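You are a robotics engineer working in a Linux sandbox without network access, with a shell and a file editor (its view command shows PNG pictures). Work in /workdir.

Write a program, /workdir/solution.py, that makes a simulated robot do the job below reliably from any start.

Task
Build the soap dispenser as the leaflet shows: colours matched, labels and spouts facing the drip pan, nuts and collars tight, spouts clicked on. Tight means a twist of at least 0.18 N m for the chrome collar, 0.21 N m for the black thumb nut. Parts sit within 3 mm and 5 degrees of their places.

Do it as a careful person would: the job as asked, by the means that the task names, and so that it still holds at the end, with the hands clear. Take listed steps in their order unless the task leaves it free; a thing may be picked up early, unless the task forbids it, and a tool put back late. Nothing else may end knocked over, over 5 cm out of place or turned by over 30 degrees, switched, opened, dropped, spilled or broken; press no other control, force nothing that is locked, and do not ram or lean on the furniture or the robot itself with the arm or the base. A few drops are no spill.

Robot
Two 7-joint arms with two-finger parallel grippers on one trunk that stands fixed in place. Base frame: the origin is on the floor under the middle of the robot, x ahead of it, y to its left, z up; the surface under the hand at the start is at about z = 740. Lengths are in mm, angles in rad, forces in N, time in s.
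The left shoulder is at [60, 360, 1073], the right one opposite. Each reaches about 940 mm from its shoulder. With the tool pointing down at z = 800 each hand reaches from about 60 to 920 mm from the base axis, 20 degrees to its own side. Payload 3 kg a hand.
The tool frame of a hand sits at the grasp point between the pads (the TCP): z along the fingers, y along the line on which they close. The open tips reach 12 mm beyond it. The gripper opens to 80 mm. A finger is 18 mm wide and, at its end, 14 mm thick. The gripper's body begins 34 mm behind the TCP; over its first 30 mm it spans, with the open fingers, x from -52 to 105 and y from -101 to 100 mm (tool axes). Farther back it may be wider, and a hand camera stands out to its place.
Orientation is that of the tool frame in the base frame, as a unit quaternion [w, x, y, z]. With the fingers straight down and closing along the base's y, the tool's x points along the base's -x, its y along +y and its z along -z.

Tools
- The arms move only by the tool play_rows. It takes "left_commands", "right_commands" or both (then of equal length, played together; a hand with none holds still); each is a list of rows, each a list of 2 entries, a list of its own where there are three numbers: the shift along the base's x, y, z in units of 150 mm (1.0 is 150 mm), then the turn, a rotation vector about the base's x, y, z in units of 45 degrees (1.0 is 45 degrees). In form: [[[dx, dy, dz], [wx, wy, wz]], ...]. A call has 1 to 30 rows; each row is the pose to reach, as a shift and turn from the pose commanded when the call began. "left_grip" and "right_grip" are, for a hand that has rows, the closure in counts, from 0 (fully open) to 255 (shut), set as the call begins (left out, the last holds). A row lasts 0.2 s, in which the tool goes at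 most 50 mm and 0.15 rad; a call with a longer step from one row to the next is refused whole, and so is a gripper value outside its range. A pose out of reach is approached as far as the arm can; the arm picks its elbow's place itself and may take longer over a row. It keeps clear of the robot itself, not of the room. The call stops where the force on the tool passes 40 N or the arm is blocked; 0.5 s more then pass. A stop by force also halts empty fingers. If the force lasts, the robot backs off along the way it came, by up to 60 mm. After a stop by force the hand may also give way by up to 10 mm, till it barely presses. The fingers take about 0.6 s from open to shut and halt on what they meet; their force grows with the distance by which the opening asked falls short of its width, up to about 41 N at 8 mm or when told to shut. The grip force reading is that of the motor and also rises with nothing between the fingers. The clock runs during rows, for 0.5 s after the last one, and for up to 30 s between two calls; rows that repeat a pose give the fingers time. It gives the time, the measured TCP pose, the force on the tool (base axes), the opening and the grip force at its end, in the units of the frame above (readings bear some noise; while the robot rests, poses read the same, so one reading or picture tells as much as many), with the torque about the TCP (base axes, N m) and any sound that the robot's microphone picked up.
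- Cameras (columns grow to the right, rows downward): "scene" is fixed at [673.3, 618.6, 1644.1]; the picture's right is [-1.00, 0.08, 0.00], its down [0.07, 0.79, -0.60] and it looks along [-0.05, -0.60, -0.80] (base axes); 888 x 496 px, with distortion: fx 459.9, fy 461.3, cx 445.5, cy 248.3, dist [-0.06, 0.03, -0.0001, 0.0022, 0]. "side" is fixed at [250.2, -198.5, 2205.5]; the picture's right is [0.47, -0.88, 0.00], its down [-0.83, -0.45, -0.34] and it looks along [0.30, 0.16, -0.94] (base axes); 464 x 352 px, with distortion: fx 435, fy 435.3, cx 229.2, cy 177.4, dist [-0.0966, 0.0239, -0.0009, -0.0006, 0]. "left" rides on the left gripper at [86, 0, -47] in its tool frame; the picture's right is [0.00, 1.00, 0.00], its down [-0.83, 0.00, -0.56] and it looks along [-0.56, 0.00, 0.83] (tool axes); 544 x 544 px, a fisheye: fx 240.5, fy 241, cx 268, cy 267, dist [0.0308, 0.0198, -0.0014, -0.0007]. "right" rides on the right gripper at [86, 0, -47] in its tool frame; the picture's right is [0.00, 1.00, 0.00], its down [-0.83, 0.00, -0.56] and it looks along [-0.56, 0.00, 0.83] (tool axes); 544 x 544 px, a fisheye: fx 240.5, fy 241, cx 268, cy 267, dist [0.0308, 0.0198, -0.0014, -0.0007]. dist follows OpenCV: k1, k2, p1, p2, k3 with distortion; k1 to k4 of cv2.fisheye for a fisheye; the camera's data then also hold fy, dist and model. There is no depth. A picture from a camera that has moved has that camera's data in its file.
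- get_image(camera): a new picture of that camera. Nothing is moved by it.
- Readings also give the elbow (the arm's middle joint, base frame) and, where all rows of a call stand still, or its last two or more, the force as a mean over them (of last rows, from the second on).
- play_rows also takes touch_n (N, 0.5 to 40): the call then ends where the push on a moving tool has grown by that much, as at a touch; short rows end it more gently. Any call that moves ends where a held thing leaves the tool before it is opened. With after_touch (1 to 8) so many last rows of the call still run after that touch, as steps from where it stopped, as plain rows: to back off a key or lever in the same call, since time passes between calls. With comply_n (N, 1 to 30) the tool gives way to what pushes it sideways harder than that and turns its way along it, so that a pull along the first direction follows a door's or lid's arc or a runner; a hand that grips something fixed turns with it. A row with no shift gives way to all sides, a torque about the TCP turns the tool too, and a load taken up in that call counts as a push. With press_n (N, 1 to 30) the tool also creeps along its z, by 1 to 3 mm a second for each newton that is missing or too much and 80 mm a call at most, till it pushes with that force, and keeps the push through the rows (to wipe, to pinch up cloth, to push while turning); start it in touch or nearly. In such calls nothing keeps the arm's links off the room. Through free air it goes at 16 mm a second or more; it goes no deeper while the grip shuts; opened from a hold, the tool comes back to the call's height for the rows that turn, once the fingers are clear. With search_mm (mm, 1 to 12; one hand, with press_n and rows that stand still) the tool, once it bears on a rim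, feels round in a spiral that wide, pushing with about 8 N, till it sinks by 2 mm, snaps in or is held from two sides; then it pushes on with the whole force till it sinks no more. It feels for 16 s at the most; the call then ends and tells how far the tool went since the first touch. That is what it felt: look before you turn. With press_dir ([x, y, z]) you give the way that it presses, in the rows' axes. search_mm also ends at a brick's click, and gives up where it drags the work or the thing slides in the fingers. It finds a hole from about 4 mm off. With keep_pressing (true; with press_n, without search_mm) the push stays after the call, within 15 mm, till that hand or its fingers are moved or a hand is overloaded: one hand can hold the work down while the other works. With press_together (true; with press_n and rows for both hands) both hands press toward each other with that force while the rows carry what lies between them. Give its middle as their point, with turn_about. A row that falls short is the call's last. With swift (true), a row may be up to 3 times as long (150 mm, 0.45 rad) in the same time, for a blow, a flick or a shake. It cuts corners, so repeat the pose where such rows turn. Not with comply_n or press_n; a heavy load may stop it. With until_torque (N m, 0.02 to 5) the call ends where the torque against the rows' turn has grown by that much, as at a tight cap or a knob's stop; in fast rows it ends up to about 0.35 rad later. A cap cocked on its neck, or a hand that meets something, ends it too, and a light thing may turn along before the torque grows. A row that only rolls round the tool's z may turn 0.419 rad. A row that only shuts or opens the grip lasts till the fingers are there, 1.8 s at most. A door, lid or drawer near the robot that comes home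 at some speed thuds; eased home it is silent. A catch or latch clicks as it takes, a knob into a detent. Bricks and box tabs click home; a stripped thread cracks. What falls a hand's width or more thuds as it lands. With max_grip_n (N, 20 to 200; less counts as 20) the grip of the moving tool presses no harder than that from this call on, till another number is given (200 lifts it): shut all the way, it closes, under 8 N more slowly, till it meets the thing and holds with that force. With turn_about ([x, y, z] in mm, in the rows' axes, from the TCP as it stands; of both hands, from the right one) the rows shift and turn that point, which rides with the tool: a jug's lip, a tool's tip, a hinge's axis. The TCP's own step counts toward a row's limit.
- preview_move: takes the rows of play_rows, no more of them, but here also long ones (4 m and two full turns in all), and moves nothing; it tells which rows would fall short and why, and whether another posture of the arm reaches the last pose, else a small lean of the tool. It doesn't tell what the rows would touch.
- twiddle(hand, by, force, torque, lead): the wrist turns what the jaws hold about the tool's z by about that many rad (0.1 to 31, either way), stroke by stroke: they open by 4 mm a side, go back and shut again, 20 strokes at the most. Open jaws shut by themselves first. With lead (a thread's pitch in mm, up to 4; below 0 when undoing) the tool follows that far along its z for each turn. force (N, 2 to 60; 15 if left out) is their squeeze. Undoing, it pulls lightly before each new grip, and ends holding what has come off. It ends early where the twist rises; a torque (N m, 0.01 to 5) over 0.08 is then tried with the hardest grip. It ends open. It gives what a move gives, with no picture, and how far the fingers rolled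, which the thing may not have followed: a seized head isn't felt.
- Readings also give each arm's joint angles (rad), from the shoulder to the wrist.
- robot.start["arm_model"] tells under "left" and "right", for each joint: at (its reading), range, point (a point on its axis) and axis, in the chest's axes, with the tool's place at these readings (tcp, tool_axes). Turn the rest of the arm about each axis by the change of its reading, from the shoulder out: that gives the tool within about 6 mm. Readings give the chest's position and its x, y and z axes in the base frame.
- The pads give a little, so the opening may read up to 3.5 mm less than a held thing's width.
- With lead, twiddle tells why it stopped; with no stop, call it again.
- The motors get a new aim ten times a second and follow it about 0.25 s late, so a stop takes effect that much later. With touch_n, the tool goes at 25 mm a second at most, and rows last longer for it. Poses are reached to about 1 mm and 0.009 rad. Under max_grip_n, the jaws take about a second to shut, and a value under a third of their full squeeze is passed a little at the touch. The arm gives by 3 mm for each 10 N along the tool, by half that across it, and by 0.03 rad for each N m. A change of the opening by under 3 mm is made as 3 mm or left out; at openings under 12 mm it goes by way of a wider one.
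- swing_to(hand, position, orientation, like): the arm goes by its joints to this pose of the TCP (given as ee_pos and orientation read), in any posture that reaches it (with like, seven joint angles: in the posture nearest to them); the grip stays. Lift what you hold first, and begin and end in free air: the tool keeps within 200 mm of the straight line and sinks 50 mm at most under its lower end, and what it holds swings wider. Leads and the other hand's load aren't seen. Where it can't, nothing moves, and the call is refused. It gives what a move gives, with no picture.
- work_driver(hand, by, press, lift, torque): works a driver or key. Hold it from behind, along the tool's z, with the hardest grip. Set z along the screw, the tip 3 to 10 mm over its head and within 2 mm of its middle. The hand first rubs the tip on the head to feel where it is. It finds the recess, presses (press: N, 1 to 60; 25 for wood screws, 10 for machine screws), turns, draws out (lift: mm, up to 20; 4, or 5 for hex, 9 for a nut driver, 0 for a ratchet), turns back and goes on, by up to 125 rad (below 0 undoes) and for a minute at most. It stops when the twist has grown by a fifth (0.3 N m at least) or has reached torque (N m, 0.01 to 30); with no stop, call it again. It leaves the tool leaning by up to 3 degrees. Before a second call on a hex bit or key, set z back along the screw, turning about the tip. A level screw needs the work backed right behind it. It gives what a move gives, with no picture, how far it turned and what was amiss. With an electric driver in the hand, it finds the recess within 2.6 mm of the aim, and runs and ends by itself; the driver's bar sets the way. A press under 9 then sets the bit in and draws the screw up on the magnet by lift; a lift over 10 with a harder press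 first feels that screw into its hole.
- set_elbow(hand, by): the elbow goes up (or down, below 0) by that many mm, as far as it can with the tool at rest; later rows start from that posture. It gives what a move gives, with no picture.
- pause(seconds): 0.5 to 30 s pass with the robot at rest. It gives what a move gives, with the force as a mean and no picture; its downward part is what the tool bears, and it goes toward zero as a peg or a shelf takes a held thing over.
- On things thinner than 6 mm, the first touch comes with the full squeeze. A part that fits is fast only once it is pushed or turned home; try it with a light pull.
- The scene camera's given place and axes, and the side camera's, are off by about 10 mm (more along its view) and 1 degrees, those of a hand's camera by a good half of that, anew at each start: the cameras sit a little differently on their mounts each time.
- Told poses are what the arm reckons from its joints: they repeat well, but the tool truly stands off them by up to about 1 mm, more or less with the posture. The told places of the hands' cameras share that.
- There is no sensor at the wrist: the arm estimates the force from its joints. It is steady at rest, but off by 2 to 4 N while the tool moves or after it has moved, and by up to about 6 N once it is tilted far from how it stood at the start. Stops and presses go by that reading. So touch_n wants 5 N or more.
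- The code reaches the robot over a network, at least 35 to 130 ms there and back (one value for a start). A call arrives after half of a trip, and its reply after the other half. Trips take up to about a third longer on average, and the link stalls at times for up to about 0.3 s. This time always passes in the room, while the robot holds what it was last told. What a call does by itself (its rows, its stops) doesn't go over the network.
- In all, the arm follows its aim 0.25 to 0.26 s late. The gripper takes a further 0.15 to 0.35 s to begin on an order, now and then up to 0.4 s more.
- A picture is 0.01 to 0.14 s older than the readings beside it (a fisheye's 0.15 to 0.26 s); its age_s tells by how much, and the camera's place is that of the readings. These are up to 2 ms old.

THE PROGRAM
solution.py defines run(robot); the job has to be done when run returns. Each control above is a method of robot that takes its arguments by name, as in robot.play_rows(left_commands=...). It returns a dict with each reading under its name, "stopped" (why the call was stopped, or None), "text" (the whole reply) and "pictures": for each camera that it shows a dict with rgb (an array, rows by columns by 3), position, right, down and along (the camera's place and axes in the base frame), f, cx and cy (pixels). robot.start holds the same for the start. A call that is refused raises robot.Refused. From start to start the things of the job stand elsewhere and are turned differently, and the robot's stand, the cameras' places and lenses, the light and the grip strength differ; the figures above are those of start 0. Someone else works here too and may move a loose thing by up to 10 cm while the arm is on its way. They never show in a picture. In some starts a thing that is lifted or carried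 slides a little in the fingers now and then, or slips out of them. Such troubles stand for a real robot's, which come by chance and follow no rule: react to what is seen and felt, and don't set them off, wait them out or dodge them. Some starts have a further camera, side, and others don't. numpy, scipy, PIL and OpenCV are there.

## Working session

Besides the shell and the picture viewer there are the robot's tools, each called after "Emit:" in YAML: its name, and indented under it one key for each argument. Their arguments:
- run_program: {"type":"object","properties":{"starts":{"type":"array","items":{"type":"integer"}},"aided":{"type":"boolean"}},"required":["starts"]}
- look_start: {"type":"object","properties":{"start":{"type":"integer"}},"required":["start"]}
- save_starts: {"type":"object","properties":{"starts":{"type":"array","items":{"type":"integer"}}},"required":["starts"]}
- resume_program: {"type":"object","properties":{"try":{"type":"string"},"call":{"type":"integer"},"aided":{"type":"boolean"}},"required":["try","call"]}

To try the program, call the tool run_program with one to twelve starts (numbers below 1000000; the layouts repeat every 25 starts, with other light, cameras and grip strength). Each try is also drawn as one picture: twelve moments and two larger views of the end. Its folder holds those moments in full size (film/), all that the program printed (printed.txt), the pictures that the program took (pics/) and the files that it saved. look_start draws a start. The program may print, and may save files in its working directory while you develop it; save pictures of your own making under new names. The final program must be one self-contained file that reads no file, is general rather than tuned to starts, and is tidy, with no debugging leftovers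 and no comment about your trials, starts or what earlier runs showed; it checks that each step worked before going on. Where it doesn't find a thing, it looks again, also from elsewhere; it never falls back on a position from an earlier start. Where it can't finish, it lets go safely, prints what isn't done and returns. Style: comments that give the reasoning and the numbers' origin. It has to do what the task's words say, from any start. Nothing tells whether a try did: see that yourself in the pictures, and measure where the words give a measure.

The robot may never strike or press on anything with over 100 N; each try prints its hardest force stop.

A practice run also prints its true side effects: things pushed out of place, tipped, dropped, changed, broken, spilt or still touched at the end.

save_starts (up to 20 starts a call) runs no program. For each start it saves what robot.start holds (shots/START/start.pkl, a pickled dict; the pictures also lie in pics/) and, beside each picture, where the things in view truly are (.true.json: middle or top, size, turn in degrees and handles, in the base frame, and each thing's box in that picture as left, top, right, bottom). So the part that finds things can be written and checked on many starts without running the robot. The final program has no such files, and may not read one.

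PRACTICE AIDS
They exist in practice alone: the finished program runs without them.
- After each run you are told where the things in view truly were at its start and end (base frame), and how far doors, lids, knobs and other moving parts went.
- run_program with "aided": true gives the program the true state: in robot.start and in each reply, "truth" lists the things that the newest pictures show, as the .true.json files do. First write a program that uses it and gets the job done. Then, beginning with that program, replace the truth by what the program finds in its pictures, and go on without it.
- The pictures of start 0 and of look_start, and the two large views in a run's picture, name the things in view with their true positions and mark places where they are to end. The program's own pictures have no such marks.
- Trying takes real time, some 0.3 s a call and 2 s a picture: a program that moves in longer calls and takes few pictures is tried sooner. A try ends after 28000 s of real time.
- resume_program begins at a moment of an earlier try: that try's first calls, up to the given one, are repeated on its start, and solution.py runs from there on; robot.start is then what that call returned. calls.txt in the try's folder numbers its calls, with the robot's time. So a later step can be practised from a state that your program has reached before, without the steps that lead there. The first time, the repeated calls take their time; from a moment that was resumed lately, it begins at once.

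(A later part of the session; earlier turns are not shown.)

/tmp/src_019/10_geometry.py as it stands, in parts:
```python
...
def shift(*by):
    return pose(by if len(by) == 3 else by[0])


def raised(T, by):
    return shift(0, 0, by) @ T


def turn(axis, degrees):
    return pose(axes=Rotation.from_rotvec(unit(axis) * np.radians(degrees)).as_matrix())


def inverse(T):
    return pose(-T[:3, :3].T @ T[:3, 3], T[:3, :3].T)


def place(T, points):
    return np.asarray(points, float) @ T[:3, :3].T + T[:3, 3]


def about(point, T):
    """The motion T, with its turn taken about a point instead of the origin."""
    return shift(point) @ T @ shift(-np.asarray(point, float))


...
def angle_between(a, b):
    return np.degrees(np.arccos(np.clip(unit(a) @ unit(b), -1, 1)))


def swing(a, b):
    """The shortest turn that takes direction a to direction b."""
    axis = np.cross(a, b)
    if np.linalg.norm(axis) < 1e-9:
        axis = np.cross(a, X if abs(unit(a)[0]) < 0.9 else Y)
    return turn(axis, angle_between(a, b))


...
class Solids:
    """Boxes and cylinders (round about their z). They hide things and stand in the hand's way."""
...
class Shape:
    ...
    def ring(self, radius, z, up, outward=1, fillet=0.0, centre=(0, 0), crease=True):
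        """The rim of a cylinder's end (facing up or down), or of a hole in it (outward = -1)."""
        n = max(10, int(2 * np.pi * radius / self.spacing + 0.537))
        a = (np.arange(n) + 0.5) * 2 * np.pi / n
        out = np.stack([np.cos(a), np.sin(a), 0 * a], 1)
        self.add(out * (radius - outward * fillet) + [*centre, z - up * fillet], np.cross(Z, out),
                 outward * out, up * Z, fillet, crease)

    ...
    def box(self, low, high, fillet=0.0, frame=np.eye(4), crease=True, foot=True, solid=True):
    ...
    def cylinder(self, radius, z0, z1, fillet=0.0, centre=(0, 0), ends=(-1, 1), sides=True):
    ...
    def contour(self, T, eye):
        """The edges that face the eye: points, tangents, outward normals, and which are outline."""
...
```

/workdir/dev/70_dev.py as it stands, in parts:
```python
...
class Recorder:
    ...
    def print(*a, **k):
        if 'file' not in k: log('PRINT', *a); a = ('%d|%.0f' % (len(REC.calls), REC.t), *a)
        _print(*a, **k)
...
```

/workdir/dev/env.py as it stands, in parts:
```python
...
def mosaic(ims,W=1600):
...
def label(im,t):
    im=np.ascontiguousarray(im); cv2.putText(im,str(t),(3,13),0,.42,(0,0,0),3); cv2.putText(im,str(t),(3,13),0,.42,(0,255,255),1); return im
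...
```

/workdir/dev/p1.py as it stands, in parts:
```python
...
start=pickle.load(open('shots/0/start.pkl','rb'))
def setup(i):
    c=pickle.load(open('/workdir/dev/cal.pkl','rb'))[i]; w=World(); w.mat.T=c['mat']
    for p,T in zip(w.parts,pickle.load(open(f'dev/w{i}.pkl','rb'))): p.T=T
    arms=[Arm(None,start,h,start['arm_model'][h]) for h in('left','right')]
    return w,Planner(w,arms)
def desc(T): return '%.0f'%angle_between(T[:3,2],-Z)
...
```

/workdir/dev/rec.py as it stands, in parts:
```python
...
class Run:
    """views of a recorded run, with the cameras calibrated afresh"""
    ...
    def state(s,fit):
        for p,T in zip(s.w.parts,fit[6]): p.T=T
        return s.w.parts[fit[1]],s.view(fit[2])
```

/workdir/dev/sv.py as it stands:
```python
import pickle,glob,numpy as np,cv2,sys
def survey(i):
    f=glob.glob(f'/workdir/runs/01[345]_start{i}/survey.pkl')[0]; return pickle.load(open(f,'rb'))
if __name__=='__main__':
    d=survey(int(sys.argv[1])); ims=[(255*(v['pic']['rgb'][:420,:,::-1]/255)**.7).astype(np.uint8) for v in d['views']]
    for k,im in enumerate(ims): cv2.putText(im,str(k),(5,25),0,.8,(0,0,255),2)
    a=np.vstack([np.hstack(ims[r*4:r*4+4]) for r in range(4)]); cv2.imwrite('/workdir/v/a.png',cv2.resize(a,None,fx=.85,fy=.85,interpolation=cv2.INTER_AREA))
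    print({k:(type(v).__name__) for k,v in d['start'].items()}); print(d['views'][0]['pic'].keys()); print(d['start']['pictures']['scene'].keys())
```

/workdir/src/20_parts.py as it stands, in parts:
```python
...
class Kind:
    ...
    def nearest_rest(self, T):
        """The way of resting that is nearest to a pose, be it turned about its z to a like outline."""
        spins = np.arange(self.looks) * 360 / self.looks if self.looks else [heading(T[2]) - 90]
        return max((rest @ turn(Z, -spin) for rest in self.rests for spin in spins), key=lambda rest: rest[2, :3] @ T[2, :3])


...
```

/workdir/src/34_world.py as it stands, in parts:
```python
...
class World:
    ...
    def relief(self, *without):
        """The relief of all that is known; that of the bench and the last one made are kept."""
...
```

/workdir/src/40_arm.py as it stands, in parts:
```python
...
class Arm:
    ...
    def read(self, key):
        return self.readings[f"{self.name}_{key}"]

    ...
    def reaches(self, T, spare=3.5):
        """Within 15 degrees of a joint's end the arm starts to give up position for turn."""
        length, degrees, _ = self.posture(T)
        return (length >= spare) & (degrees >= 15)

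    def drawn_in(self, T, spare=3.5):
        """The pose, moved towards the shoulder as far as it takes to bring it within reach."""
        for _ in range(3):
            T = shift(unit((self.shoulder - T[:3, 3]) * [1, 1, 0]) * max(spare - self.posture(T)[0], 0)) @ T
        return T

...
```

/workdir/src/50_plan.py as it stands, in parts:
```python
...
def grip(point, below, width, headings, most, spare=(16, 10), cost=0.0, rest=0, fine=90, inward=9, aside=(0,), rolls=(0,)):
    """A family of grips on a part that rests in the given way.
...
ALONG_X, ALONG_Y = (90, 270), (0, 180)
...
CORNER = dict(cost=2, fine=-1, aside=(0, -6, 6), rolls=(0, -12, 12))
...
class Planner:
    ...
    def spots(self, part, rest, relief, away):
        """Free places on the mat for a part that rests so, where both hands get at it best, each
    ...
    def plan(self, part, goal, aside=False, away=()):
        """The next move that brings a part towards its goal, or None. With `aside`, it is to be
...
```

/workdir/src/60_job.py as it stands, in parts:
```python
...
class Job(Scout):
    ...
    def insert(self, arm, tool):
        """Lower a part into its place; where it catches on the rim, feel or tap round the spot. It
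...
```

```bash
cd /workdir && cat src/20_parts.py; cat dev/70_dev.py; cat dev/sub.py
```

```text
# --------------------------------------------------------------------------------------------
# The kit. Sizes were measured in close-up pictures. A part's frame has z up and x away from the
# drip pan, as it sits in the dispenser.
# --------------------------------------------------------------------------------------------

TABLE, MAT = 740.0, 8.0                    # the table's height (from the task), the mat's thickness
PITCH, POSTS = 72.0, 130.0                 # from the middle pocket to the next, and to a post
POCKETS = {"green": PITCH, "orange": 0.0, "purple": -PITCH}      # as on the leaflet

# Where the kit's holders keep its parts, in the mat's frame.
HOLDERS = {"bar": [(123, 0, 12)], "tile": [(-120, y, 0) for y in (205, 275, 345)], "pump": [(110, y, 94) for y in (-230, -285, -340)]}

# Rows of points on a flask's label and on a tile's lettering; and the four turns that leave the
# part's outline as it is, but not its label.
LABELS = {"flask": (np.array([[(-24.5, y, z) for y in np.linspace(-10, 10, 7)] for z in np.linspace(38, 71, 9)]),
                    np.array([turn(Z, 90 * k) for k in range(4)])),
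          "tile": (np.array([[(-2.0, y, z) for y in np.linspace(-16, 16, 33)] for z in (17, 18, 19)]),
                   np.array([np.eye(4)] + [about((0, 0, 14), turn(axis, 180)) for axis in (Z, X, Y)]))}

# By how much a threaded part sinks till it is tight, the thread's pitch, the TCP's height over the
# tight part (the pads then cover it from first to last), its width, and the twist asked for (N m).
THREADS = {"nut": types.SimpleNamespace(sink=6.9, pitch=1.25, height=16, width=27, twist=0.21),
           "collar": types.SimpleNamespace(sink=5.5, pitch=2.75, height=18, width=34, twist=0.18)}


def hand_solids(gap):
    """The gripper in its tool frame: fingers (the first four solids), body, camera and wrist."""
    s = Shape()
    for side in (np.eye(4), turn(Z, 180)):
        s.block((-9, gap / 2, -7), (9, gap / 2 + 14.5, 12.25), frame=side)
        s.block((-10.5, gap / 2 + 1, -36), (10.5, gap / 2 + 26, -7), frame=side)
    s.block((-22, -102, -110), (22, 102, -34))
    s.block((-52, -17, -78), (-22, 17, -42))
    s.block((-45, -45, -210), (45, 45, -105), is_round=True)
    s.block((22, -17, -80), (105, 17, -47))
    return s.solids


def pads_shape():
    """The outline of the two black pads at full opening, as the hand's camera sees it."""
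    s = Shape(1)
    for side in (1, -1):
        corners = np.array([(8.8, 43, 9.5), (8.8, 49.6, 9.5), (8.8, 49.6, -4.95),
                            (-10.35, 49.6, -4.95), (-10.35, 43, -4.95)]) * (1, side, 1)
        for a, b in zip(corners, corners[1:]):
            s.line(a + unit(b - a), b - unit(b - a), X - Z, Z - X)
    return s


def mat_shape():
    s = Shape(12)
    s.box((-160, -390, -MAT), (160, 390, 0), foot=False)
    return s


def bench_shape():
    """In the mat's frame: the table, the mat, and what is fixed on and beside it."""
    s = Shape()
    s.block((-194, -594, -60), (420, 594, -MAT))
    s.block((-160, -390, -MAT), (160, 390, 0))
    s.block((90, -368, 90), (130, -202, 94))                     # the pump rack
    for y in (-368, -206):
        s.block((90, y, 0), (130, y + 4, 90))
    for y in (205, 275, 345):                                    # tile holders
        s.block((-125, y - 25, 0), (-115, y + 25, 9))
    for y in (-100, 100):                                        # the bar's rests
        s.block((105, y - 5, 0), (141, y + 5, 12))
    for y in (-215, -280, -345):                                 # pegs
        s.block((22, y - 3, 0), (28, y + 3, 9), is_round=True)
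    s.block((72, 426, -MAT), (360, 610, 70))                     # the tub of cloths
    s.block((95, 440, 70), (330, 595, 85))
    s.block((-600, -700, -60), (-165, -605, 600))                # the wall to the robot's right
    return s


def leaflet_shape():
    """An A3 sheet on a stand that slopes by 60 degrees, with 10 mm to spare at each side."""
    s = Shape(12)
    s.box((0, -220, -5), (305, 220, 1), frame=turn(Y, -60))
    s.block((-5, -220, 0), (5, 220, 8))
    return s


def base_shape():
    s = Shape(5)
    s.box((-100.4, -146.2, -12), (31.1, 146.2, 0), 1, crease=False)
    for y in POCKETS.values():
        for k in range(4):
            wall = shift(0, y, 0) @ turn(Z, 90 * k)
            s.block((25, -27.6, 0), (27.6, 27.6, 20.5), frame=wall)      # its flared lip shows no sharp edge
        for x in (-40, -32):                                     # the walls of the tile's slot
            s.block((x, y - 25, 0), (x + 2, y + 25, 10))
    for y in (-POSTS, POSTS):
        s.spacing = 4
        s.cylinder(8, 0, 90, centre=(0, y), ends=(1,))
        s.spacing = 2
        s.cylinder(4, 90, 107, 0.5, centre=(0, y), ends=(1,))
    return s


def bar_shape():
    s = Shape(5)
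    s.box((-21, -145, 0), (21, 145, 5), 0.3, solid=False)
    s.spacing = 3
    for y in POCKETS.values():
        s.ring(13, 5, 1, -1, centre=(0, y))
    for y in (-POSTS, POSTS):
        s.ring(4.2, 5, 1, -1, centre=(0, y))
    for x in (-21, 13):
        s.block((x, -145, 0), (x + 8, 145, 5))
    for y0, y1 in ((-145, -85.5), (-58.5, -13.5), (13.5, 58.5), (85.5, 145)):
        s.block((-13, y0, 0), (13, y1, 5))
    return s


def pan_shape():
    s = Shape(4)
    s.box((-23.5, -95, 0), (23.5, 95, 14), 1, crease=False, solid=False)
    s.block((-23.5, -95, 0), (23.5, 95, 4), 1)
    for k, (u, v) in enumerate([(23.5, 95), (95, 23.5)] * 2):
        s.block((u - 3, -v, 0), (u, v, 14), 1, turn(Z, 90 * k))
    return s


def grid_shape():
    s = Shape(6)
    for x in np.linspace(-18, 18, 5):
        s.box((x - 1.5, -87, 0), (x + 1.5, 87, 8), foot=abs(x) > 17)
    s.spacing = 2
    for y in (-91, -2, 87):
        s.box((-19.5, y, 0), (19.5, y + 4, 8), foot=y != -2)
    s.box((-2, -12, 8), (2, 12, 20), foot=False)
    return s


def tile_shape():
    s = Shape(2)
    s.box((-2, -22, 0), (2, 22, 28), 0.5, crease=False)
    return s


def flask_shape():
    s = Shape(3)
    s.box((-24, -24, 0), (24, 24, 90), 5, crease=False)
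    s.spacing = 2
    s.cylinder(12, 90, 111, 0.7, ends=(1,))
    s.ring(8.5, 111, 1, -1)
    return s


def pump_shape():
    """The origin is under the flange."""
    s = Shape(1.5)
    s.cylinder(4, 11, 31, 0.5, ends=(1,))
    s.cylinder(7, 2, 11, 0.5, ends=(1,))
    s.cylinder(12, 0, 2, 0.3)
    s.spacing = 3
    s.cylinder(7.5, -26, 0, ends=(-1,))
    s.cylinder(2.5, -90, -26, ends=())
    return s


def collar_shape():
    """Its side is a mirror and shows no edges; its top does."""
    s = Shape(2)
    s.block((-17, -17, 0), (17, 17, 17), 1, is_round=True)
    s.ring(16, 18, 1)
    s.ring(7.6, 18, 1, -1)
    return s


def nut_shape():
    """A knurled disc on a hub."""
    s = Shape(2)
    s.cylinder(8, 0, 4, ends=(-1,))
    s.cylinder(13.5, 4, 14.5, 0.5)
    s.ring(4, 14.5, 1, -1)
    s.ring(4, 0, -1, -1)
    return s


def spout_shape():
    s = Shape(2)
    s.cylinder(11.75, 0, 23, 1)
    s.ring(4.5, 0, -1, -1)
    s.box((-57.5, -3.8, -3.5), (-10, 3.8, 3.5), 0.5, shift(0, 0, 18.6) @ turn(Y, -3.5), crease=False)
    return s


class Kind:
    """What is known of a kind of part.

    entry: how far over its place it can first catch on a rim. fold: in how many turns about z it
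    is the same part (0: in any turn); looks: the same for its outline alone. lying: the turns that
    bring it to rest in other ways than upright. seen: the evidence that it has to reach, which is
    more than other things of the kit give for its shape.
    """

    def __init__(self, name, shape, entry=0.0, fold=1, looks=None, tone=None, lying=(), seen=0.3):
        self.name, self.shape, self.entry, self.fold, self.tone, self.seen = name, shape, entry, fold, tone, seen
        self.looks = fold if looks is None else looks
        self.label, self.likes = LABELS.get(name, (None, np.eye(4)[None]))
        self.skin = shape.solids.skin(3 if np.ptp(shape.edges[:, :3]) < 350 else 40)
        self.middle = (self.skin.min(0) + self.skin.max(0)) / 2
        self.radius = np.linalg.norm(self.skin - self.middle, axis=1).max()
        self.rests = [self.resting(R) for R in (np.eye(4), *lying)]
        self.stands = name not in ("tile", "pump")               # these need a holder to stay upright
        self.unheld = [rest for rest in self.rests if self.stands or abs(rest[2, 2]) < 0.5]

    def resting(self, R):
        """The pose that is turned so and has its lowest point at height 0."""
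        return shift(0, 0, -place(R, self.skin)[:, 2].min()) @ R

    def nearest_rest(self, T):
        """The way of resting that is nearest to a pose, be it turned about its z to a like outline."""
        spins = np.arange(self.looks) * 360 / self.looks if self.looks else [heading(T[2]) - 90]
        return max((rest @ turn(Z, -spin) for rest in self.rests for spin in spins), key=lambda rest: rest[2, :3] @ T[2, :3])


KINDS = {kind.name: kind for kind in (
    Kind("leaflet", leaflet_shape()),
    Kind("base", base_shape()),
    Kind("pan", pan_shape(), 5, 2, seen=0.55),
    Kind("grid", grid_shape(), 10.5, 2, seen=0.37),
    Kind("tile", tile_shape(), 8, 1, 2, lying=[turn(Y, 90), turn(Y, -90), turn(Y, 180)]),
    Kind("flask", flask_shape(), 21, 1, 4, lying=[turn(X, 90)]),
    Kind("bar", bar_shape(), 21, 2, seen=0.5),
    Kind("nut", nut_shape(), 5, 0, tone="black", lying=[turn(X, 90), turn(X, 180)]),
    Kind("pump", pump_shape(), 26, 0, lying=[turn(X, 84)]),
    Kind("collar", collar_shape(), 9, 0, seen=0.5),
    # On its side a spout rests on its cylinder and the tip of its arm; upside down, on its top.
    Kind("spout", spout_shape(), 11, lying=[turn(Y, -8) @ turn(X, 90), turn(Y, -8) @ turn(X, -90), turn(X, 180)]))}


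# ---- development only
import pickle, sys, time, traceback
LOG = open('log.txt', 'w', buffering=1)
class Recorder:
    def __init__(s, robot): s.r, s.start, s.Refused, s.calls, s.truth, s.t, s.npic = robot, robot.start, robot.Refused, [], [], 0, 0
    def __getattr__(s, name):
        def call(**k):
            if s.t > LIMIT: raise RuntimeError('time limit')
            try: r = getattr(s.r, name)(**k)
            except s.Refused as e: s.calls.append((name, k, str(e))); log('REFUSED', str(e)[:200]); raise
            q = dict(r); s.t = r.get('t', s.t)
            if q.get('pictures'):
                q['pictures'] = {c: dict(p, rgb=cv2.imencode('.png', p['rgb'], [cv2.IMWRITE_PNG_COMPRESSION, 1])[1]) for c, p in q['pictures'].items()}; s.npic += 1
            if r.get('truth') and name == 'get_image': s.truth = r['truth']
            s.calls.append((name, k, q)); return r
        return call
REC, LIMIT = None, 1900
def log(*a): print('%d|%.0f' % (len(REC.calls), REC.t), *a, file=LOG)
def f1(v): return ','.join('%.1f' % x for x in np.ravel(v))
def short(p): return ((p.tone or '')[:1] if p.tone in POCKETS else '') + p.kind.name
def terr(p, T):
    m = place(T, p.kind.middle); c = [np.array(t['centre']) - m for t in REC.truth if p.kind.name in t['name'] and (p.tone not in POCKETS or p.tone in t['name'])]
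    return 'tru ' + f1(min(c, key=np.linalg.norm)) if c else ''
def wrap_(cls, name, after=None, before=None):
    f = getattr(cls, name)
    def g(*a, **k):
        caller = sys._getframe(1).f_code.co_name; b = before(caller, *a, **k) if before else None
        r = f(*a, **k)
        if after: after(caller, b, r, *a, **k)
        return r
    setattr(cls, name, g)
def a_refine(caller, b, r, w, p, T, views, doubt, *a, **k):
    if caller not in ('refine_resting', 'caught'):
        log('  fit', caller, short(p), 'e%.2f' % r[0], 'd', f1(place(r[1], p.kind.middle) - place(T, p.kind.middle)), 'r', f1(np.degrees(rotation_vector(r[1] @ inverse(T)))), terr(p, r[1]), 'pic', REC.npic - 1)
        FITS.append((caller, w.parts.index(p), REC.npic - 1, T, r[1], r[0], [q.T for q in w.parts]))
FITS = []
wrap_(World, 'refine', a_refine)
def a_play(caller, b, r, arm, poses, gap=None, **k):
    d = arm.pose[:3, 3] - poses[-1][:3, 3]
    log('   ', arm.name[0], caller, len(poses), f1(arm.pose[:3, 3]), 'd', f1(d), 'a%.1f' % apart(arm.pose, poses[-1])[1], 'F', f1(arm.read('wrist_force')), 'Mz%.2f' % arm.read('ft_torque')[2], 'j%.3f' % arm.read('joint angles')[6], 'q' + f1(np.take(arm.read('joint angles'), (0, 1, 2, 4))), 'g%.1f/%.0f' % (arm.gap, arm.read('finger_force')), (r or '')[15:75], arm.readings['heard'].strip())
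wrap_(Arm, 'play', a_play)
def a_plan(caller, b, m, P, p, goal, aside=False, away=()):
    lean = lambda T: angle_between(T[:3, 2], -Z)
    log('PLAN', short(p), f1(p.middle), 't%.0f' % angle_between(p.T[:3, 2], Z), 'aside' * bool(aside), 'None' if m is None else '%s lean %.0f>%.0f w%.0f/%.0f %s cost %.1f' % (m.arm.name, lean(m.start @ m.grasp), lean(m.to @ m.grasp), m.width, m.opening, 'final' if m.final else 'to ' + f1(m.to[:2, 3]), m.cost))
wrap_(Planner, 'plan', a_plan)
def b_search(caller, w, parts, *a): return list(parts), time.process_time()
def a_search(caller, b, r, w, parts, views, *a):
    log('SEARCH', caller, '%.0fs' % (time.process_time() - b[1]), '; '.join(short(p) + (' None' if p.T is None else ' %s t%.0f e%.2f %s' % (f1(p.middle), angle_between(p.T[:3, 2], Z), w.evidence(p, p.T, w.best_views(p, p.T, views)), terr(p, p.T) if len(b[0]) < 5 else '')) for p in b[0]))
wrap_(World, 'search', a_search, b_search)
wrap_(World, 'find_mat', lambda c, b, r, w, v: log('MAT %.2f' % r, f1(w.mat.T[:2, 3]), heading(w.mat.T[:3, 0])))
wrap_(World, 'find_label', lambda c, b, r, w, f, v: log('LABEL', short(f), 'ok' if f.faces is None else f1(f.faces * 10)))
wrap_(World, 'witness', lambda c, b, r, w, p, *a: c != 'evidence' and log('  witness', short(p), f1(r)))
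wrap_(World, 'refine_base', lambda c, b, r, w, v: log('  base', c, 'e%.2f' % r[0], 'd', f1(r[1][:2, 3] - w.base.T[:2, 3]), 'r%.2f' % heading((r[1] @ inverse(w.base.T))[:3, 0]), f1(r[1][:2, 3]), 'pic', REC.npic - 1))
wrap_(World, 'label_shares', lambda c, b, r, w, p, v: c == 'verify' and log('  label', short(p), f1(r * 10)))
wrap_(Planner, 'push', lambda c, b, r, P, arm, p: log('PUSH', short(p), f1(p.middle), r and f1(r[1][:2, 3] - r[0][:2, 3])))
wrap_(Arm, 'straighten', lambda c, b, r, arm: log('STRAIGHTEN', arm.name, f1(arm.read('joint angles')), arm.readings['stopped']))
for n in ('measure_hosts', 'tighten', 'review', 'inspect', 'look_for_label', 'let_go', 'survey', 'make_room'):
    if hasattr(Job, n): wrap_(Job, n, None, lambda c, j, *a, n=n, **k: log(n.upper(), short(a[0]) if a and isinstance(a[0], Part) else ''))
wrap_(Job, 'stroke', lambda c, b, r, *a: log('TWIST %.0f %.2f' % r if r else 'TWIST none'))
_run, _print = run, print
def run(robot):
    global REC, print
    REC = Recorder(robot); t0 = time.time()
    def print(*a, **k):
        if 'file' not in k: log('PRINT', *a); a = ('%d|%.0f' % (len(REC.calls), REC.t), *a)
        _print(*a, **k)
    try: _run(REC)
    except Exception: _print(traceback.format_exc()[-900:]); log(traceback.format_exc())
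    finally:
        _print('t %.0f calls %d pics %d wall %.0f cpu %.0f' % (REC.t, len(REC.calls), REC.npic, time.time() - t0, time.process_time()))
        pickle.dump(dict(start=dict(robot.start), calls=REC.calls, fits=FITS), open('rec.pkl', 'wb'))
def sub(f,a,b):
    f='/workdir/src/'+[x for x in __import__('os').listdir('/workdir/src') if x.startswith(str(f))][0]
    s=open(f).read(); assert s.count(a)==1,(f,a,s.count(a)); open(f,'w').write(s.replace(a,b))
```

```bash
cd /workdir && cat dev/s9.py; echo ------; cat dev/p1.py; echo ------; cat dev/75_exp.py; echo -----; cat dev/env.py; cat dev/rec.py; ls runs | tail -30
```

```text
exec(open('/workdir/dev/rec.py').read())
def shape(q):
    r,h,L,w,t,z0,a,f=q; s=Shape(1.5); s.cylinder(r,0,h,1); s.box((-L,-w/2,-t/2),(-10,w/2,t/2),f,shift(0,0,z0)@turn(Y,-a),crease=False); return s
cases=[]
for run in ('020_start5','020_start6','020_start20','020_start19','020_start3'):
    R=Run(run); k=0
    for f in R.fits:
        if f[0]=='approach' and f[5]>.4 and 'spout' in R.w.parts[f[1]].name and f[4][2,2]>.99 and f[2]>20 and k<4:
            p,v=R.state(f); T=f[4]; T=pose([*place(T,(0,0,15))[:2],748],turn(Z,heading(T[:3,0]))[:3,:3]); k+=1
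            cases.append([T,[R.view(f[2]-m) for m in range(4)],R.w.solids(p),p.tone])
def score(q,refit=True):
    s=shape(q); tot=0
    for c in cases:
        T=fit(s,c[0],c[1],c[2],FLAT,reaches=(3,2,1.5)) if refit else c[0]
        a,w=np.sum([v.evidence(s,T,c[2],c[3]) for v in c[1]],0); tot+=a/(w+3)
    return tot/len(cases)
q=np.array([11.75,23,57.5,7.6,7,18.6,3.5,.5]); best=score(q); print(len(cases),best,flush=True)
for a,z in ((5,19),(6.5,19.3),(8,19.6),(8,20.3),(9.5,20.3)):
    p=q.copy(); p[6]=a; p[5]=z; e=score(p); print(a,z,'%.3f'%e,flush=True)
    if e>best: best,qb=e,p
q=qb
for step in (1,.5,.5):
    for i,d in enumerate((.3,.5,.6,.6,.6,.5,.8,.5)):
        for sg in (1,-1):
            p=q.copy(); p[i]+=sg*d*step
            if i==6: p[5]+=sg*d*step*.4
            if p[7]>=0 and (e:=score(p))>best: best,q=e,p; break
    print(q,'%.3f'%best,flush=True)
------
exec(open('/workdir/dev/env.py').read())
start=pickle.load(open('shots/0/start.pkl','rb'))
def setup(i):
    c=pickle.load(open('/workdir/dev/cal.pkl','rb'))[i]; w=World(); w.mat.T=c['mat']
    for p,T in zip(w.parts,pickle.load(open(f'dev/w{i}.pkl','rb'))): p.T=T
    arms=[Arm(None,start,h,start['arm_model'][h]) for h in('left','right')]
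    return w,Planner(w,arms)
def desc(T): return '%.0f'%angle_between(T[:3,2],-Z)
def why(w,P,p,goal):
    g=G[p.kind]; rel=w.relief(p); o=''
    for nm,T,want in(('take',p.T,np.ones(len(g.T),bool)),('put',goal,g.fine)):
        c,_=P.ways(g,(T@g.spins)[:,None],85,rel,want,nm=='put')
        if np.isfinite(c).any(): o+=' %s ok'%nm; continue
        tools=((T@g.spins)[:,None]@g.T[want]).reshape(-1,4,4); wd=np.tile(g.width[want],len(g.spins)); op=np.tile(g.opening[want],len(g.spins)); best=None
        for arm in P.arms:
            k=np.flatnonzero(arm.reaches(tools)&(tools[:,2,2]<-.45))
            if not len(k): continue
            pts=P.hand_points(arm,tools[k],wd[k],op[k]); d=np.concatenate([pts[:,:P.fingers,2]-rel.at(pts[:,:P.fingers],2)-.1,pts[:,P.fingers:,2]-rel.at(pts[:,P.fingers:],4)-3],1); j=d.min(1).argmax(); q=pts[j,d[j].argmin()]
            near=min(w.known(p),key=lambda x:x.solids.distance(q[None])[0]); dn=near.solids.distance(q[None])[0]
            r=(d[j].min(),arm.name[0],desc(tools[k[j]]),'fing' if d[j].argmin()<P.fingers else 'body' if d[j].argmin()<len(P.points) else 'wrist',near.name if dn<12 else 'bench',q.round())
            if best is None or r[0]>best[0]: best=r
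        o+=' %s at %s t%.0f %s'%(nm,p.middle.round(),angle_between(p.T[:3,2],Z),'unreachable' if best is None else '%.1f %s %s %s %s %s'%best)
    return o+'\n'
def sim(i,verbose=False):
    w,P=setup(i); B=w.base; P.grasps=G; rng=np.random.default_rng(i); t0=time.time(); out=[]; n=0
    for f in w.flasks: f.T=f.T@turn(Z,90*rng.integers(4))
    def do(p,goal,mat=False):
        nonlocal n
        s=''
        for k in range(5):
            t=time.time(); m=P.plan(p,goal,mat); t=time.time()-t
            if m is None: s+='NONE'+why(w,P,p,goal); break
            s+='%s%s>%s%s%s '%(m.arm.name[0],desc(m.start@m.grasp),desc(m.to@m.grasp),'' if m.final else '@%d,%d'%(m.to[0,3],m.to[1,3]-B.T[1,3]),'(%.0fs)'%t if t>3 else ''); n+=1
            p.T=m.to
            if not m.final:
                rest=p.kind.nearest_rest(m.to); R=m.to@inverse(rest); p.T=about(p.middle,swing(R[:3,2],Z))@p.T; p.T=raised(p.T,748-place(p.T,p.kind.skin)[:,2].min())
            if m.final or mat: break
        if 'NONE' in s and not mat: p.T=goal
        if verbose or 'NONE' in s or k>1 or (m.cost>9 and not mat) or 's)' in s: out.append((p.tone or '')[:1]+p.kind.name[:3]+':'+s)
    do(w.pan,B.T@shift(-70,0,0)); do(w.grid,w.pan.T@shift(0,0,4))
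    for p in w.tiles: do(p,B.T@shift(-35,p.y,0))
    do(w.bar,B.T@shift(0,0,90.5),True)
    for p in w.flasks: do(p,B.T@shift(0,p.y,0))
    do(w.bar,B.T@shift(0,0,90.5))
    for p,y in zip(w.nuts,(130,-130)): do(p,B.T@shift(0,y,102.4)); p.T=B.T@shift(0,y,95.5)
    for p,f in zip(w.pumps,w.flasks): do(p,f.T@shift(0,0,111))
    for p,f in zip(w.collars,w.flasks): do(p,f.T@shift(0,0,104.5)); p.T=f.T@shift(0,0,99)
    for p,f in zip(w.spouts,w.flasks): do(p,f.T@shift(0,0,131))
    if out: print(i,'y0 %.0f'%B.T[1,3],n,'moves %.0fs'%(time.time()-t0),'| '.join(out),flush=True)
t0=time.time(); G={}
for k in GRIPS: G[KINDS[k]]=Grasps(KINDS[k])
if __name__=='__main__':
    print({k.name:len(g.T) for k,g in G.items()},time.time()-t0)
    for a in sys.argv[1:]: sim(int(a.strip('v')),'v' in a)
------

# ---- experiments
KEYS = {581.1: 0, 467.4: 1, 490.9: 2, 548.8: 3, 600.2: 4, 527.4: 5, 588.0: 6, 602.7: 7, 528.1: 8, 563.7: 9, 517.1: 10, 521.8: 11, 634.8: 12, 627.7: 13, 581.8: 14, 508.7: 15, 543.7: 16, 575.4: 17, 559.2: 18, 567.3: 19, 530.0: 20, 564.2: 21, 530.5: 22, 576.2: 23, 523.4: 24}
_build, _steps, _take = Job.build, Job.steps, Planner.take
def only(test): Job.steps = lambda j: [p for p in _steps(j) if test(p)]
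def tr(p):
    t = [t for t in REC.truth if p.kind.name in t['name'] and (p.tone not in POCKETS or p.tone in t['name'])]
    return 'truth ' + (f1(t[0]['centre']) + ' ' + str({k: v for k, v in t[0].items() if k not in ('centre', 'name', 'box', 'boxes')})[:130] if t else '-')
LEANS = [0, 90]
def take(P, part, relief):
    g, cost, start = _take(P, part, relief)
    if part.kind.name == 'spout' and part.T[2, 2] < .75:
        lean = np.degrees(np.arccos(np.clip(-(start @ g.T)[..., 2, 2], -1, 1)))
        cost = np.where((g.width > 60) & ((lean < LEANS[0]) | (lean > LEANS[1])), np.inf, cost)
    return g, cost, start
def lay(j, part, r, rng):
    P, w, kind = j.planner, j.world, part.kind
    relief = w.relief(part); grasps, take, start = _take(P, part, relief); best = (np.inf,)
    for T, crowded in P.spots(part, kind.rests[r], relief, ()):
        for tip in (0, -12, 12, -24, 24, -34, 34):
            cost, at = P.ways(grasps, np.array([P.tipped(kind, grasps, T, tip)]), HOVER, relief, np.isfinite(take), True)
            total = take + cost + crowded + 2 * rng.random(); a, g = np.unravel_index(total.argmin(), total.shape)
            if total[a, g] < best[0]: best = total[a, g], types.SimpleNamespace(arm=j.arms[a], start=start[a, g], grasp=grasps.T[g], width=grasps.width[g], opening=grasps.opening[g], to=at[a, g], final=False)
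    if len(best) == 1: log('LAY none'); return j.advance(part, (), [part.middle])
    move = best[1]
    if j.approach(part, move): j.pick(part, move); j.set_down(move.arm, move.to)
def lying(j, n):
    w, rng = j.world, np.random.default_rng(n); Planner.take = take
    GRIPS['spout'] += [grip((-22.9, y, 15), 3.2, 69.3, ALONG_X, 49, (10.7,), rest=rest, fine=-1, inward=5.5, cost=.01) for rest, y in ((1, -4.8), (2, 4.8))]
    j.begin(); w.base.placed = True; j.steps()
    part = min(w.spouts, key=lambda p: j.effort(p)); k = n; j.bring(part, away=[part.middle])
    def a_pick(c, b, r, j, p, m): log('EXP picked', 'gap %.1f' % m.arm.gap)
    def b_pick(c, j, p, m): log('EXP pick from t%.0f w%.0f lean %.0f cam %s > lean %.0f t%.0f' % (angle_between(p.T[:3, 2], Z), m.width, angle_between((m.start @ m.grasp)[:3, 2], -Z), 'low' if (m.start @ m.grasp)[2, 0] < 0 else 'high', angle_between((m.to @ m.grasp)[:3, 2], -Z), angle_between(m.to[:3, 2], Z)))
    wrap_(Job, 'pick', a_pick, b_pick)
    while REC.t < LIMIT - 100:
        try:
            j.find(part); j.inspect(part); log('EXP state t%.0f' % angle_between(part.T[:3, 2], Z), f1(part.middle), tr(part))
            if part.upright:
                k += 1; LEANS[:] = ((0, 24), (24, 32), (0, 24), (38, 90))[k % 4]; part.misses = []; lay(j, part, 1 + k // 4 % 2, rng)
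            elif k % 5 == 0 and abs(part.T[2, 2]) < .3: k += 1; lay(j, part, 3, rng)
            else:
                if not j.planner.plan(part, part.seat, True): log('EXP no plan', LEANS); LEANS[:] = 0, 90
                j.advance(part, (), ())
        except (Trouble, j.robot.Refused) as t: log('EXP trouble', t); j.let_go()
def snapped(j, n):
    w = j.world; f = w.flasks[1]; only(lambda p: p is f or p.host is f); _build(j)
    part = w.spouts[1]; aim = tool_at(place(part.seat, (0, 0, 14))); arm = max(j.arms, key=lambda arm: arm.posture(aim)[0])
    j.look(arm, raised(aim, 50), 40); log('EXP before', tr(part))
    for deg in (10, -20, 6):
        j.lower(arm, aim, 1.5); arm.width = 23.5; arm.grip(0, max_grip_n=30); s = arm.roll(deg, 2, 0, until_torque=.15)
        log('EXP rolled', deg, s, arm.read('ft_torque'), heading((arm.pose @ inverse(aim))[:3, 0])); arm.grip(40); arm.line(raised(aim, 50), DESCENT, rest=2); v = j.look(arm)
        e, T = w.refine_swivelled(part, part.seat, [v], SNUG); log('EXP after e%.2f yaw %.1f' % (e, heading(T[:3, 0])), tr(part), tr(f))
    for spare in (8, 4, 3, 2, 1, 0, -1, -2):
        arm = j.arms[1]; T = arm.drawn_in(tool_at((1100, w.mat.T[1, 3] - 36, 960), 0, leaning(28, 0)), spare); T = arm.drawn_in(T, spare)
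        if spare == 8: j.look(arm, T)
        else: s = arm.play([T] * 2); log('EXP reach', spare, '%.1f' % arm.posture(T)[0], f1(arm.pose[:3, 3] - T[:3, 3]), '%.1f' % apart(T, arm.pose)[1], arm.read('joint angles'), s)
def build(j):
    global LIMIT
    n = KEYS[j.robot.start['left_ee_pos'][0]]
    if n in (1, 2, 3, 4, 5, 6, 19, 20): LIMIT = 1300; return lying(j, n)
    if n in (16, 17): return snapped(j, n)
    if n in (10, 13): GRIPS['bar'] = [g for g in GRIPS['bar'] if g.width != 46]; only(lambda p: p.kind.name == 'bar')
    _build(j)
Job.build = build
-----
import sys,time,pickle,glob,types
sys.path[:0]=['/workdir','/workdir/dev']
for f in sorted(glob.glob('/workdir/src/[1-5]*.py')): exec(compile(open(f).read(),f,'exec'))
from sv import survey
cv2.setNumThreads(1); np.set_printoptions(precision=2,suppress=True,linewidth=160)
def load_views(i):
    d=survey(i); cams={'left':Camera(),'right':Camera()}
    return d,cams,[View(v['pic'],cams[v['hand']],v['pose'],v['gap']) for v in d['views']]
def overlay(v,items,scale=4,pad=12,gamma=.7,others=Solids(),box=None):
    pts=[v.contour(sh,T,others)[1] for sh,T in items]; uv=np.concatenate(pts)
    if not len(uv): return np.zeros((10,10,3),np.uint8)
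    lo=np.maximum(uv.min(0)-pad,0).astype(int); hi=np.minimum(uv.max(0)+pad,543).astype(int)
    if box is not None: lo,hi=np.array(box[:2]),np.array(box[2:])
    if scale>20: scale=scale/max(hi-lo)
    im=(255*np.clip(v.image[lo[1]:hi[1],lo[0]:hi[0],::-1]/255,0,1)**gamma).astype(np.uint8); im=cv2.resize(im,None,fx=scale,fy=scale,interpolation=cv2.INTER_CUBIC)
    for p in uv: cv2.circle(im,tuple((((p-lo+.5)*scale-.5)*16).astype(int)),13,(0,0,255),-1,cv2.LINE_AA,4)
    return im
def mosaic(ims,W=1600):
    rows=[];cur=[]
    for i in ims:
        i=i[:,:W]
        if sum(c.shape[1]+3 for c in cur)+i.shape[1]>W and cur: rows.append(cur);cur=[]
        cur.append(i)
    rows.append(cur); out=[]
    for r in rows:
        h=max(i.shape[0] for i in r); x=np.hstack([cv2.copyMakeBorder(i,0,h-i.shape[0]+3,0,3,0) for i in r]); out.append(cv2.copyMakeBorder(x,0,0,0,max(0,W+3-x.shape[1]),0)[:,:W+3])
    return np.vstack(out)
def label(im,t):
    im=np.ascontiguousarray(im); cv2.putText(im,str(t),(3,13),0,.42,(0,0,0),3); cv2.putText(im,str(t),(3,13),0,.42,(0,255,255),1); return im
def ortho(views,z,x0,x1,y0,y1,step=1.,power=3):
    xs=np.arange(x1,x0,-step); ys=np.arange(y1,y0,-step); P=np.stack([*np.meshgrid(xs,ys,indexing='ij'),np.full((len(xs),len(ys)),z)],-1)
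    acc=0;W=1e-30
    for v in views:
        c=P[::6,::6]; m=cv2.resize(v.sees(c.reshape(-1,3),5).reshape(c.shape[:2]).astype(np.float32),P.shape[1::-1])>.99
        d=P-v.eye; r=np.linalg.norm(d,axis=-1); w=(m*(-d[...,2]/r*200/r).clip(0)**power)[...,None]
        acc=acc+w*sample(v.image,v.project(P)); W=W+w
    return (255*np.clip(acc/W/255,0,1)**.8).astype(np.uint8)[...,::-1]
def calibrated(i):
    d,cams,V=load_views(i); c=pickle.load(open('/workdir/dev/cal.pkl','rb'))[i]
    for h in cams: cams[h].mount,cams[h].drift=c['mount'][h],c['drift'][h]
    for v,e in zip(V,d['views']): v.hand=hand_solids(e['gap']).only(slice(0,5)).at(v.camera.drift@e['pose'])
    return d,c,V
import os; os.chdir('/workdir')
exec(open('/workdir/dev/env.py').read().replace('[1-5]*','[1-6]*'))
class Replay:
    """gives the recorded replies in order"""
    class Refused(Exception): pass
    def __init__(s,name):
        s.d=pickle.load(open(glob.glob(f'runs/{name}/rec.pkl')[0],'rb')); s.start=s.d['start']; s.k=0
    def reply(s,k):
        r=s.d['calls'][k][2]
        if isinstance(r,dict) and r.get('pictures'): r=dict(r,pictures={c:dict(p,rgb=cv2.imdecode(p['rgb'],1)) for c,p in r['pictures'].items()})
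        return r
    def __getattr__(s,name):
        def call(**k):
            while s.d['calls'][s.k][0]!=name: s.k+=1
            s.k+=1; return s.reply(s.k-1)
        return call
class Run:
    """views of a recorded run, with the cameras calibrated afresh"""
    def __init__(s,name):
        s.r=r=Replay(name); s.job=j=Job(r); s.w=j.world; s.fits=r.d['fits']; s.pics=[]; rd=dict(r.start); s.cache={}
        for k,(n,kw,q) in enumerate(r.d['calls']):
            if n=='get_image': s.pics.append((k,kw['camera'],dict(rd)))
            elif isinstance(q,dict): rd.update(q)
        f=f'runs/{name}/cal.pkl'
        if os.path.exists(f) and not os.environ.get('RECAL'):
            cams,s.w.mat.T,s.base=pickle.load(open(f,'rb'))
            for a,c in zip(j.arms,cams): a.camera.__dict__.update(c)
        else:
            j.search_table=lambda v:None; j.travel=lambda *a,**k:None; cnt=itertools.count()
            j.look=lambda arm,T=None,gap=None:s.view(next(cnt)); j.begin(); s.base=s.w.base.T
            pickle.dump(([a.camera.__dict__ for a in j.arms],s.w.mat.T,s.base),open(f,'wb'))
    def view(s,n):
        if n not in s.cache:
            k,h,rd=s.pics[n]; s.job.readings.update(rd); arm=s.job.arms[h=='right']; s.cache[n]=arm.view=View(s.r.reply(k)['pictures'][h],arm.camera,arm.told,arm.gap)
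        return s.cache[n]
    def truth(s,n): return s.r.d['calls'][s.pics[n][0]][2].get('truth')
    def state(s,fit):
        for p,T in zip(s.w.parts,fit[6]): p.T=T
        return s.w.parts[fit[1]],s.view(fit[2])
018_start13
018_start2
018_start3
018_start4
018_start5
018_start7
019_start10
019_start11
019_start12
019_start13
019_start14
019_start15
019_start16
019_start17
019_start18
019_start19
019_start8
019_start9
020_start1
020_start10
020_start13
020_start16
020_start17
020_start19
020_start2
020_start20
020_start3
020_start4
020_start5
020_start6
```

```bash
cd /workdir && cp -r src /tmp/src_020 && sed -i '/^for a,z in/,/^q=qb/d' dev/s9.py && time python dev/s9.py
```

```text
20 0.5507170957265461
[11.45 23.5  56.9   7.6   6.4  18.6   3.5   0.5 ] 0.569
[11.3  23.5  57.2   7.6   6.7  19.01  3.9   0.75] 0.578
[11.3  23.5  57.5   7.6   6.4  19.42  4.3   0.75] 0.581
real	0m31.816s
user	0m29.954s
sys	0m0.708s
```

```bash
cd /workdir && grep -h "EXP state\|EXP pick\|EXP no plan\|EXP trouble" runs/020_start{1,2,3,4,5,6,19,20}/log.txt | grep -n "t1[78]\|no plan" | head -20; grep -l "t1[78][0-9]" runs/020*/log.txt
```

```text
43:354|869 EXP state t179 644.6,93.4,760.2 truth 645.0,94.0,759.0 {'size': [24.0, 70.0, 23.0], 'yaw': -64.0, 'tilt': 180, 'foot_top_z': [748.0, 771.0]}
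44:354|869 EXP no plan [24, 32]
46:372|950 EXP state t178 644.6,93.8,760.6 truth 645.0,94.0,759.0 {'size': [24.0, 70.0, 23.0], 'yaw': -64.0, 'tilt': 180, 'foot_top_z': [748.0, 771.0]}
47:372|950 EXP no plan [0, 90]
49:392|1039 EXP state t179 644.5,93.6,760.3 truth 645.0,94.0,759.0 {'size': [24.0, 70.0, 23.0], 'yaw': -64.0, 'tilt': 180, 'foot_top_z': [748.0, 771.0]}
50:392|1039 EXP no plan [0, 90]
52:409|1117 EXP state t179 644.6,93.5,760.2 truth 645.0,94.0,759.0 {'size': [24.0, 70.0, 23.0], 'yaw': -64.0, 'tilt': 180, 'foot_top_z': [748.0, 771.0]}
53:409|1117 EXP no plan [0, 90]
55:424|1188 EXP state t176 625.9,106.5,760.3 truth 645.0,94.0,759.0 {'size': [24.0, 70.0, 23.0], 'yaw': -64.0, 'tilt': 180, 'foot_top_z': [748.0, 771.0]}
56:424|1188 EXP no plan [0, 90]
58:439|1257 EXP state t176 625.9,106.5,760.4 truth 645.0,94.0,759.0 {'size': [24.0, 70.0, 23.0], 'yaw': -64.0, 'tilt': 180, 'foot_top_z': [748.0, 771.0]}
59:439|1257 EXP no plan [0, 90]
76:170|410 EXP state t177 634.8,32.6,759.7 truth -
77:170|410 EXP no plan [24, 32]
79:188|486 EXP state t179 634.8,33.0,759.7 truth -
80:188|486 EXP no plan [0, 90]
82:206|560 EXP state t179 635.0,32.7,759.6 truth -
83:206|560 EXP no plan [0, 90]
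85:223|625 EXP state t178 635.1,32.5,759.7 truth -
86:223|625 EXP no plan [0, 90]
runs/020_start1/log.txt
runs/020_start2/log.txt
runs/020_start3/log.txt
runs/020_start5/log.txt
runs/020_start6/log.txt
```

```bash
cd /workdir && cat > dev/s10.py <<'EOF'
exec(open('/workdir/dev/rec.py').read())
ims=[]
for run in ('020_start5','020_start6','020_start20','020_start19'):
    R=Run(run); k=0; j=0
    for f in R.fits:
        if f[0]=='approach' and f[5]>.4 and 'spout' in R.w.parts[f[1]].name and f[2]>20:
            up=f[4][2,2]>.99
            if (up and k<1) or (not up and j<2):
                k+=up; j+=not up
                p,v=R.state(f); T=f[4]
                uv=v.contour(p.shape,T,Solids())[1]; lo=np.maximum(uv.min(0)-10,0).astype(int); hi=np.minimum(uv.max(0)+10,543).astype(int)
                im=(255*np.clip(v.image[lo[1]:hi[1],lo[0]:hi[0],::-1]/255,0,1)**.7).astype(np.uint8); s=380/max(hi-lo)
                ims.append(label(cv2.resize(im,None,fx=s,fy=s,interpolation=cv2.INTER_CUBIC),run+' %d'%f[2]))
cv2.imwrite('v/a.png',mosaic(ims,1560))
EOF
python dev/s10.py
```

```text
(no output)
```

View /workdir/v/a.png

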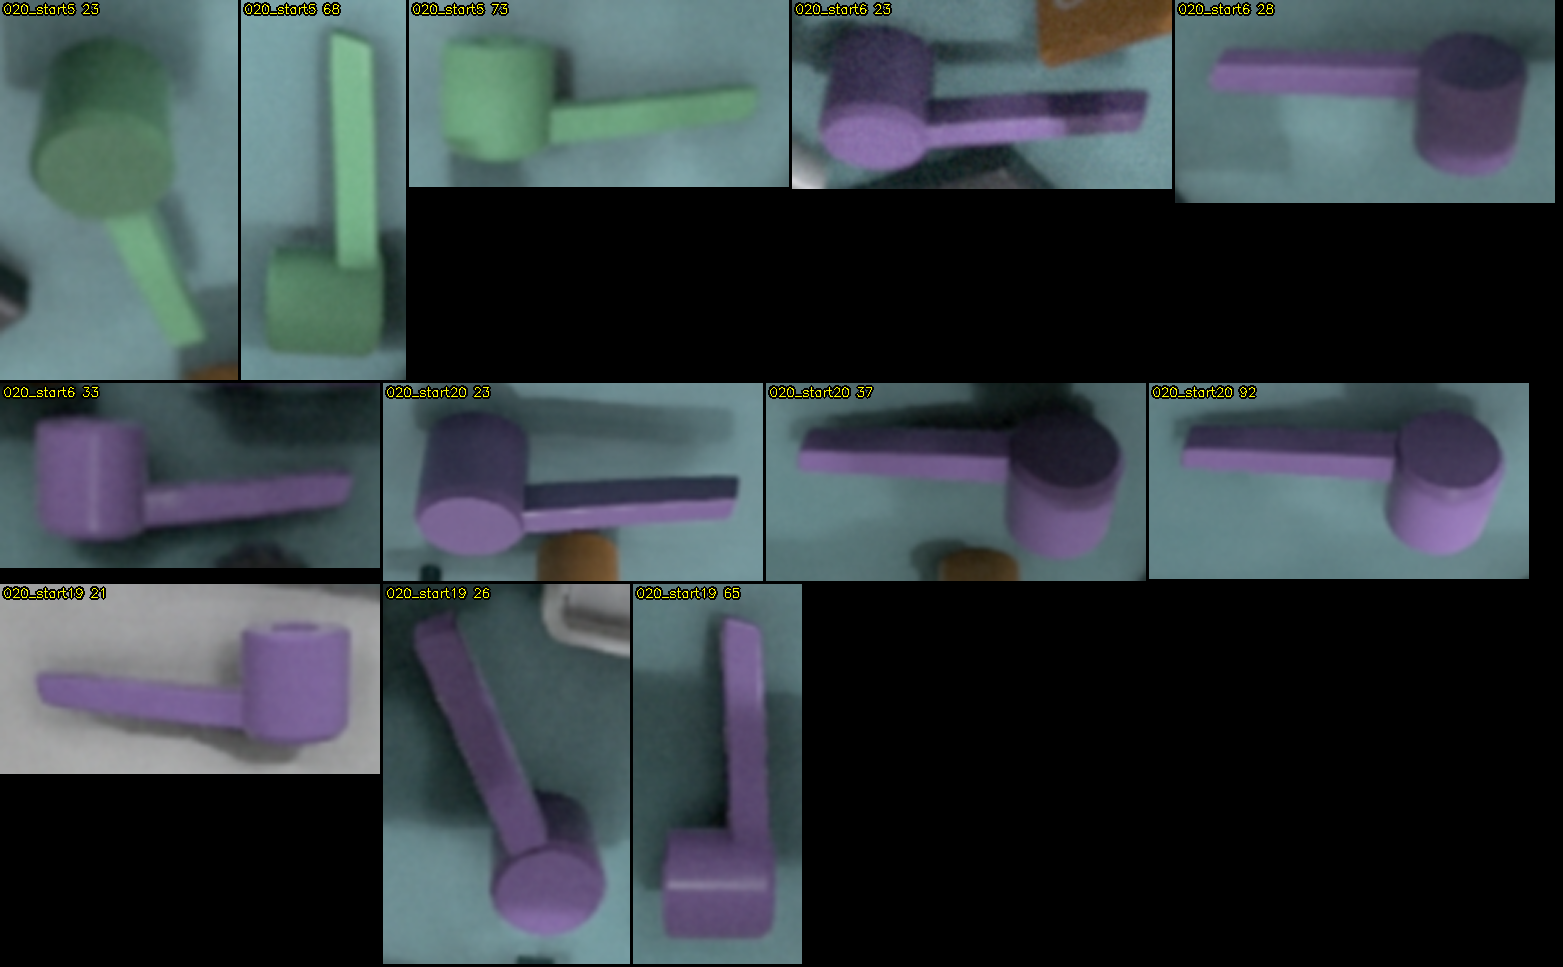

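```bash
cd /workdir && cat > /tmp/e1.py <<'EOF'
import sys; sys.path.insert(0,'dev'); from sub import sub
sub(20,'''    s.cylinder(11.75, 0, 23, 1)
    s.ring(4.5, 0, -1, -1)
    s.box((-57.5, -3.8, -3.5), (-10, 3.8, 3.5), 0.5, shift(0, 0, 18.6) @ turn(Y, -3.5), crease=False)''','''    s.cylinder(11.5, 0, 23.2, 1)
    s.ring(4.5, 0, -1, -1)
    s.box((-57.5, -3.8, -3.3), (-10, 3.8, 3.3), 0.7, shift(0, 0, 19.2) @ turn(Y, -4.2), crease=False)''')
sub(50,'''           + [grip((0, -36, 2.5), below, 46, ALONG_Y, 28, (12,), 3, fine=-1) for below in (2.1, 5.5)]
           + [grip((0, -115, 2.5), 2.1, 60, ALONG_Y, 28, (12,), 5, fine=-1)],''','''           + [grip((0, -36, 2.5), below, 46, ALONG_Y, 28, (12,), 3, fine=-1) for below in (2.1, 5.5)],''')
sub(50,'''             + [grip((-22.9, y, 15), below, 69.3, ALONG_X, 28, (10.7,), rest=rest, fine=-1, inward=5.5)
                for rest, y, below in ((1, -4.8, 3.2), (2, 4.8, 3.2), (3, 0, 7))]''','''             + [grip((-22.9, y, 15), below, 69.3, ALONG_X, 49, (10.7,), rest=rest, fine=-1, inward=5.5)
                for rest, y, below in ((1, -4.8, 3.2), (2, 4.8, 3.2), (3, 0, 7))]''')
sub(50,'''grip((-22.9, 0, 16), 5, 69.3, ALONG_X, 56, (10.7,), **CORNER)''','''grip((-22.9, 0, 15), 8, 69.3, ALONG_X, 56, (10.7,), inward=5.5, **CORNER)''')
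sub(40,'def reaches(self, T, spare=3.5):','def reaches(self, T, spare=2.5):')
sub(40,'def drawn_in(self, T, spare=3.5):','def drawn_in(self, T, spare=2.5):')
EOF
python /tmp/e1.py && cat > dev/p7.py <<'EOF'
import sys; sys.argv=sys.argv[:1]
exec(open('/workdir/dev/p1.py').read())
for i in (1,3,5,6,19):
    w,P=setup(i); P.grasps=G; B=w.base
    p=w.spouts[0]; f=w.flasks[0]; goal=B.T@shift(0,f.y,131)
    for yaw in (0,70,200):
        T,_=P.spots(p,p.kind.rests[3],w.relief(p),())[0]; p.T=about(place(T,p.kind.middle),turn(Z,yaw))@T; s=''
        for k in range(5):
            t=time.time(); m=P.plan(p,goal); t=time.time()-t
            if m is None: s+='NONE %.0fs'%t; break
            s+='%s w%.0f %s>%s t%.0f c%.1f (%.0fs) | '%(m.arm.name[0],m.width,desc(m.start@m.grasp),desc(m.to@m.grasp),angle_between(m.to[:3,2],Z),m.cost,t); p.T=m.to
            if m.final: break
            rest=p.kind.nearest_rest(m.to); R=m.to@inverse(rest); p.T=about(p.middle,swing(R[:3,2],Z))@p.T; p.T=raised(p.T,748-place(p.T,p.kind.skin)[:,2].min())
        print(i,yaw,s,flush=True)
EOF
time python dev/p7.py
```

```text
{'pan': 234, 'grid': 664, 'tile': 392, 'flask': 1320, 'bar': 120, 'nut': 108, 'pump': 39, 'collar': 30, 'spout': 2658} 5.533389568328857
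1 0 NONE 5s
1 70 NONE 4s
1 200 NONE 0s
3 0 NONE 6s
3 70 NONE 0s
3 200 NONE 0s
5 0 NONE 0s
5 70 NONE 4s
5 200 NONE 4s
6 0 NONE 0s
6 70 NONE 4s
6 200 NONE 0s
19 0 NONE 0s
19 70 NONE 0s
19 200 NONE 2s
real	0m38.509s
user	0m58.341s
sys	0m0.714s
```

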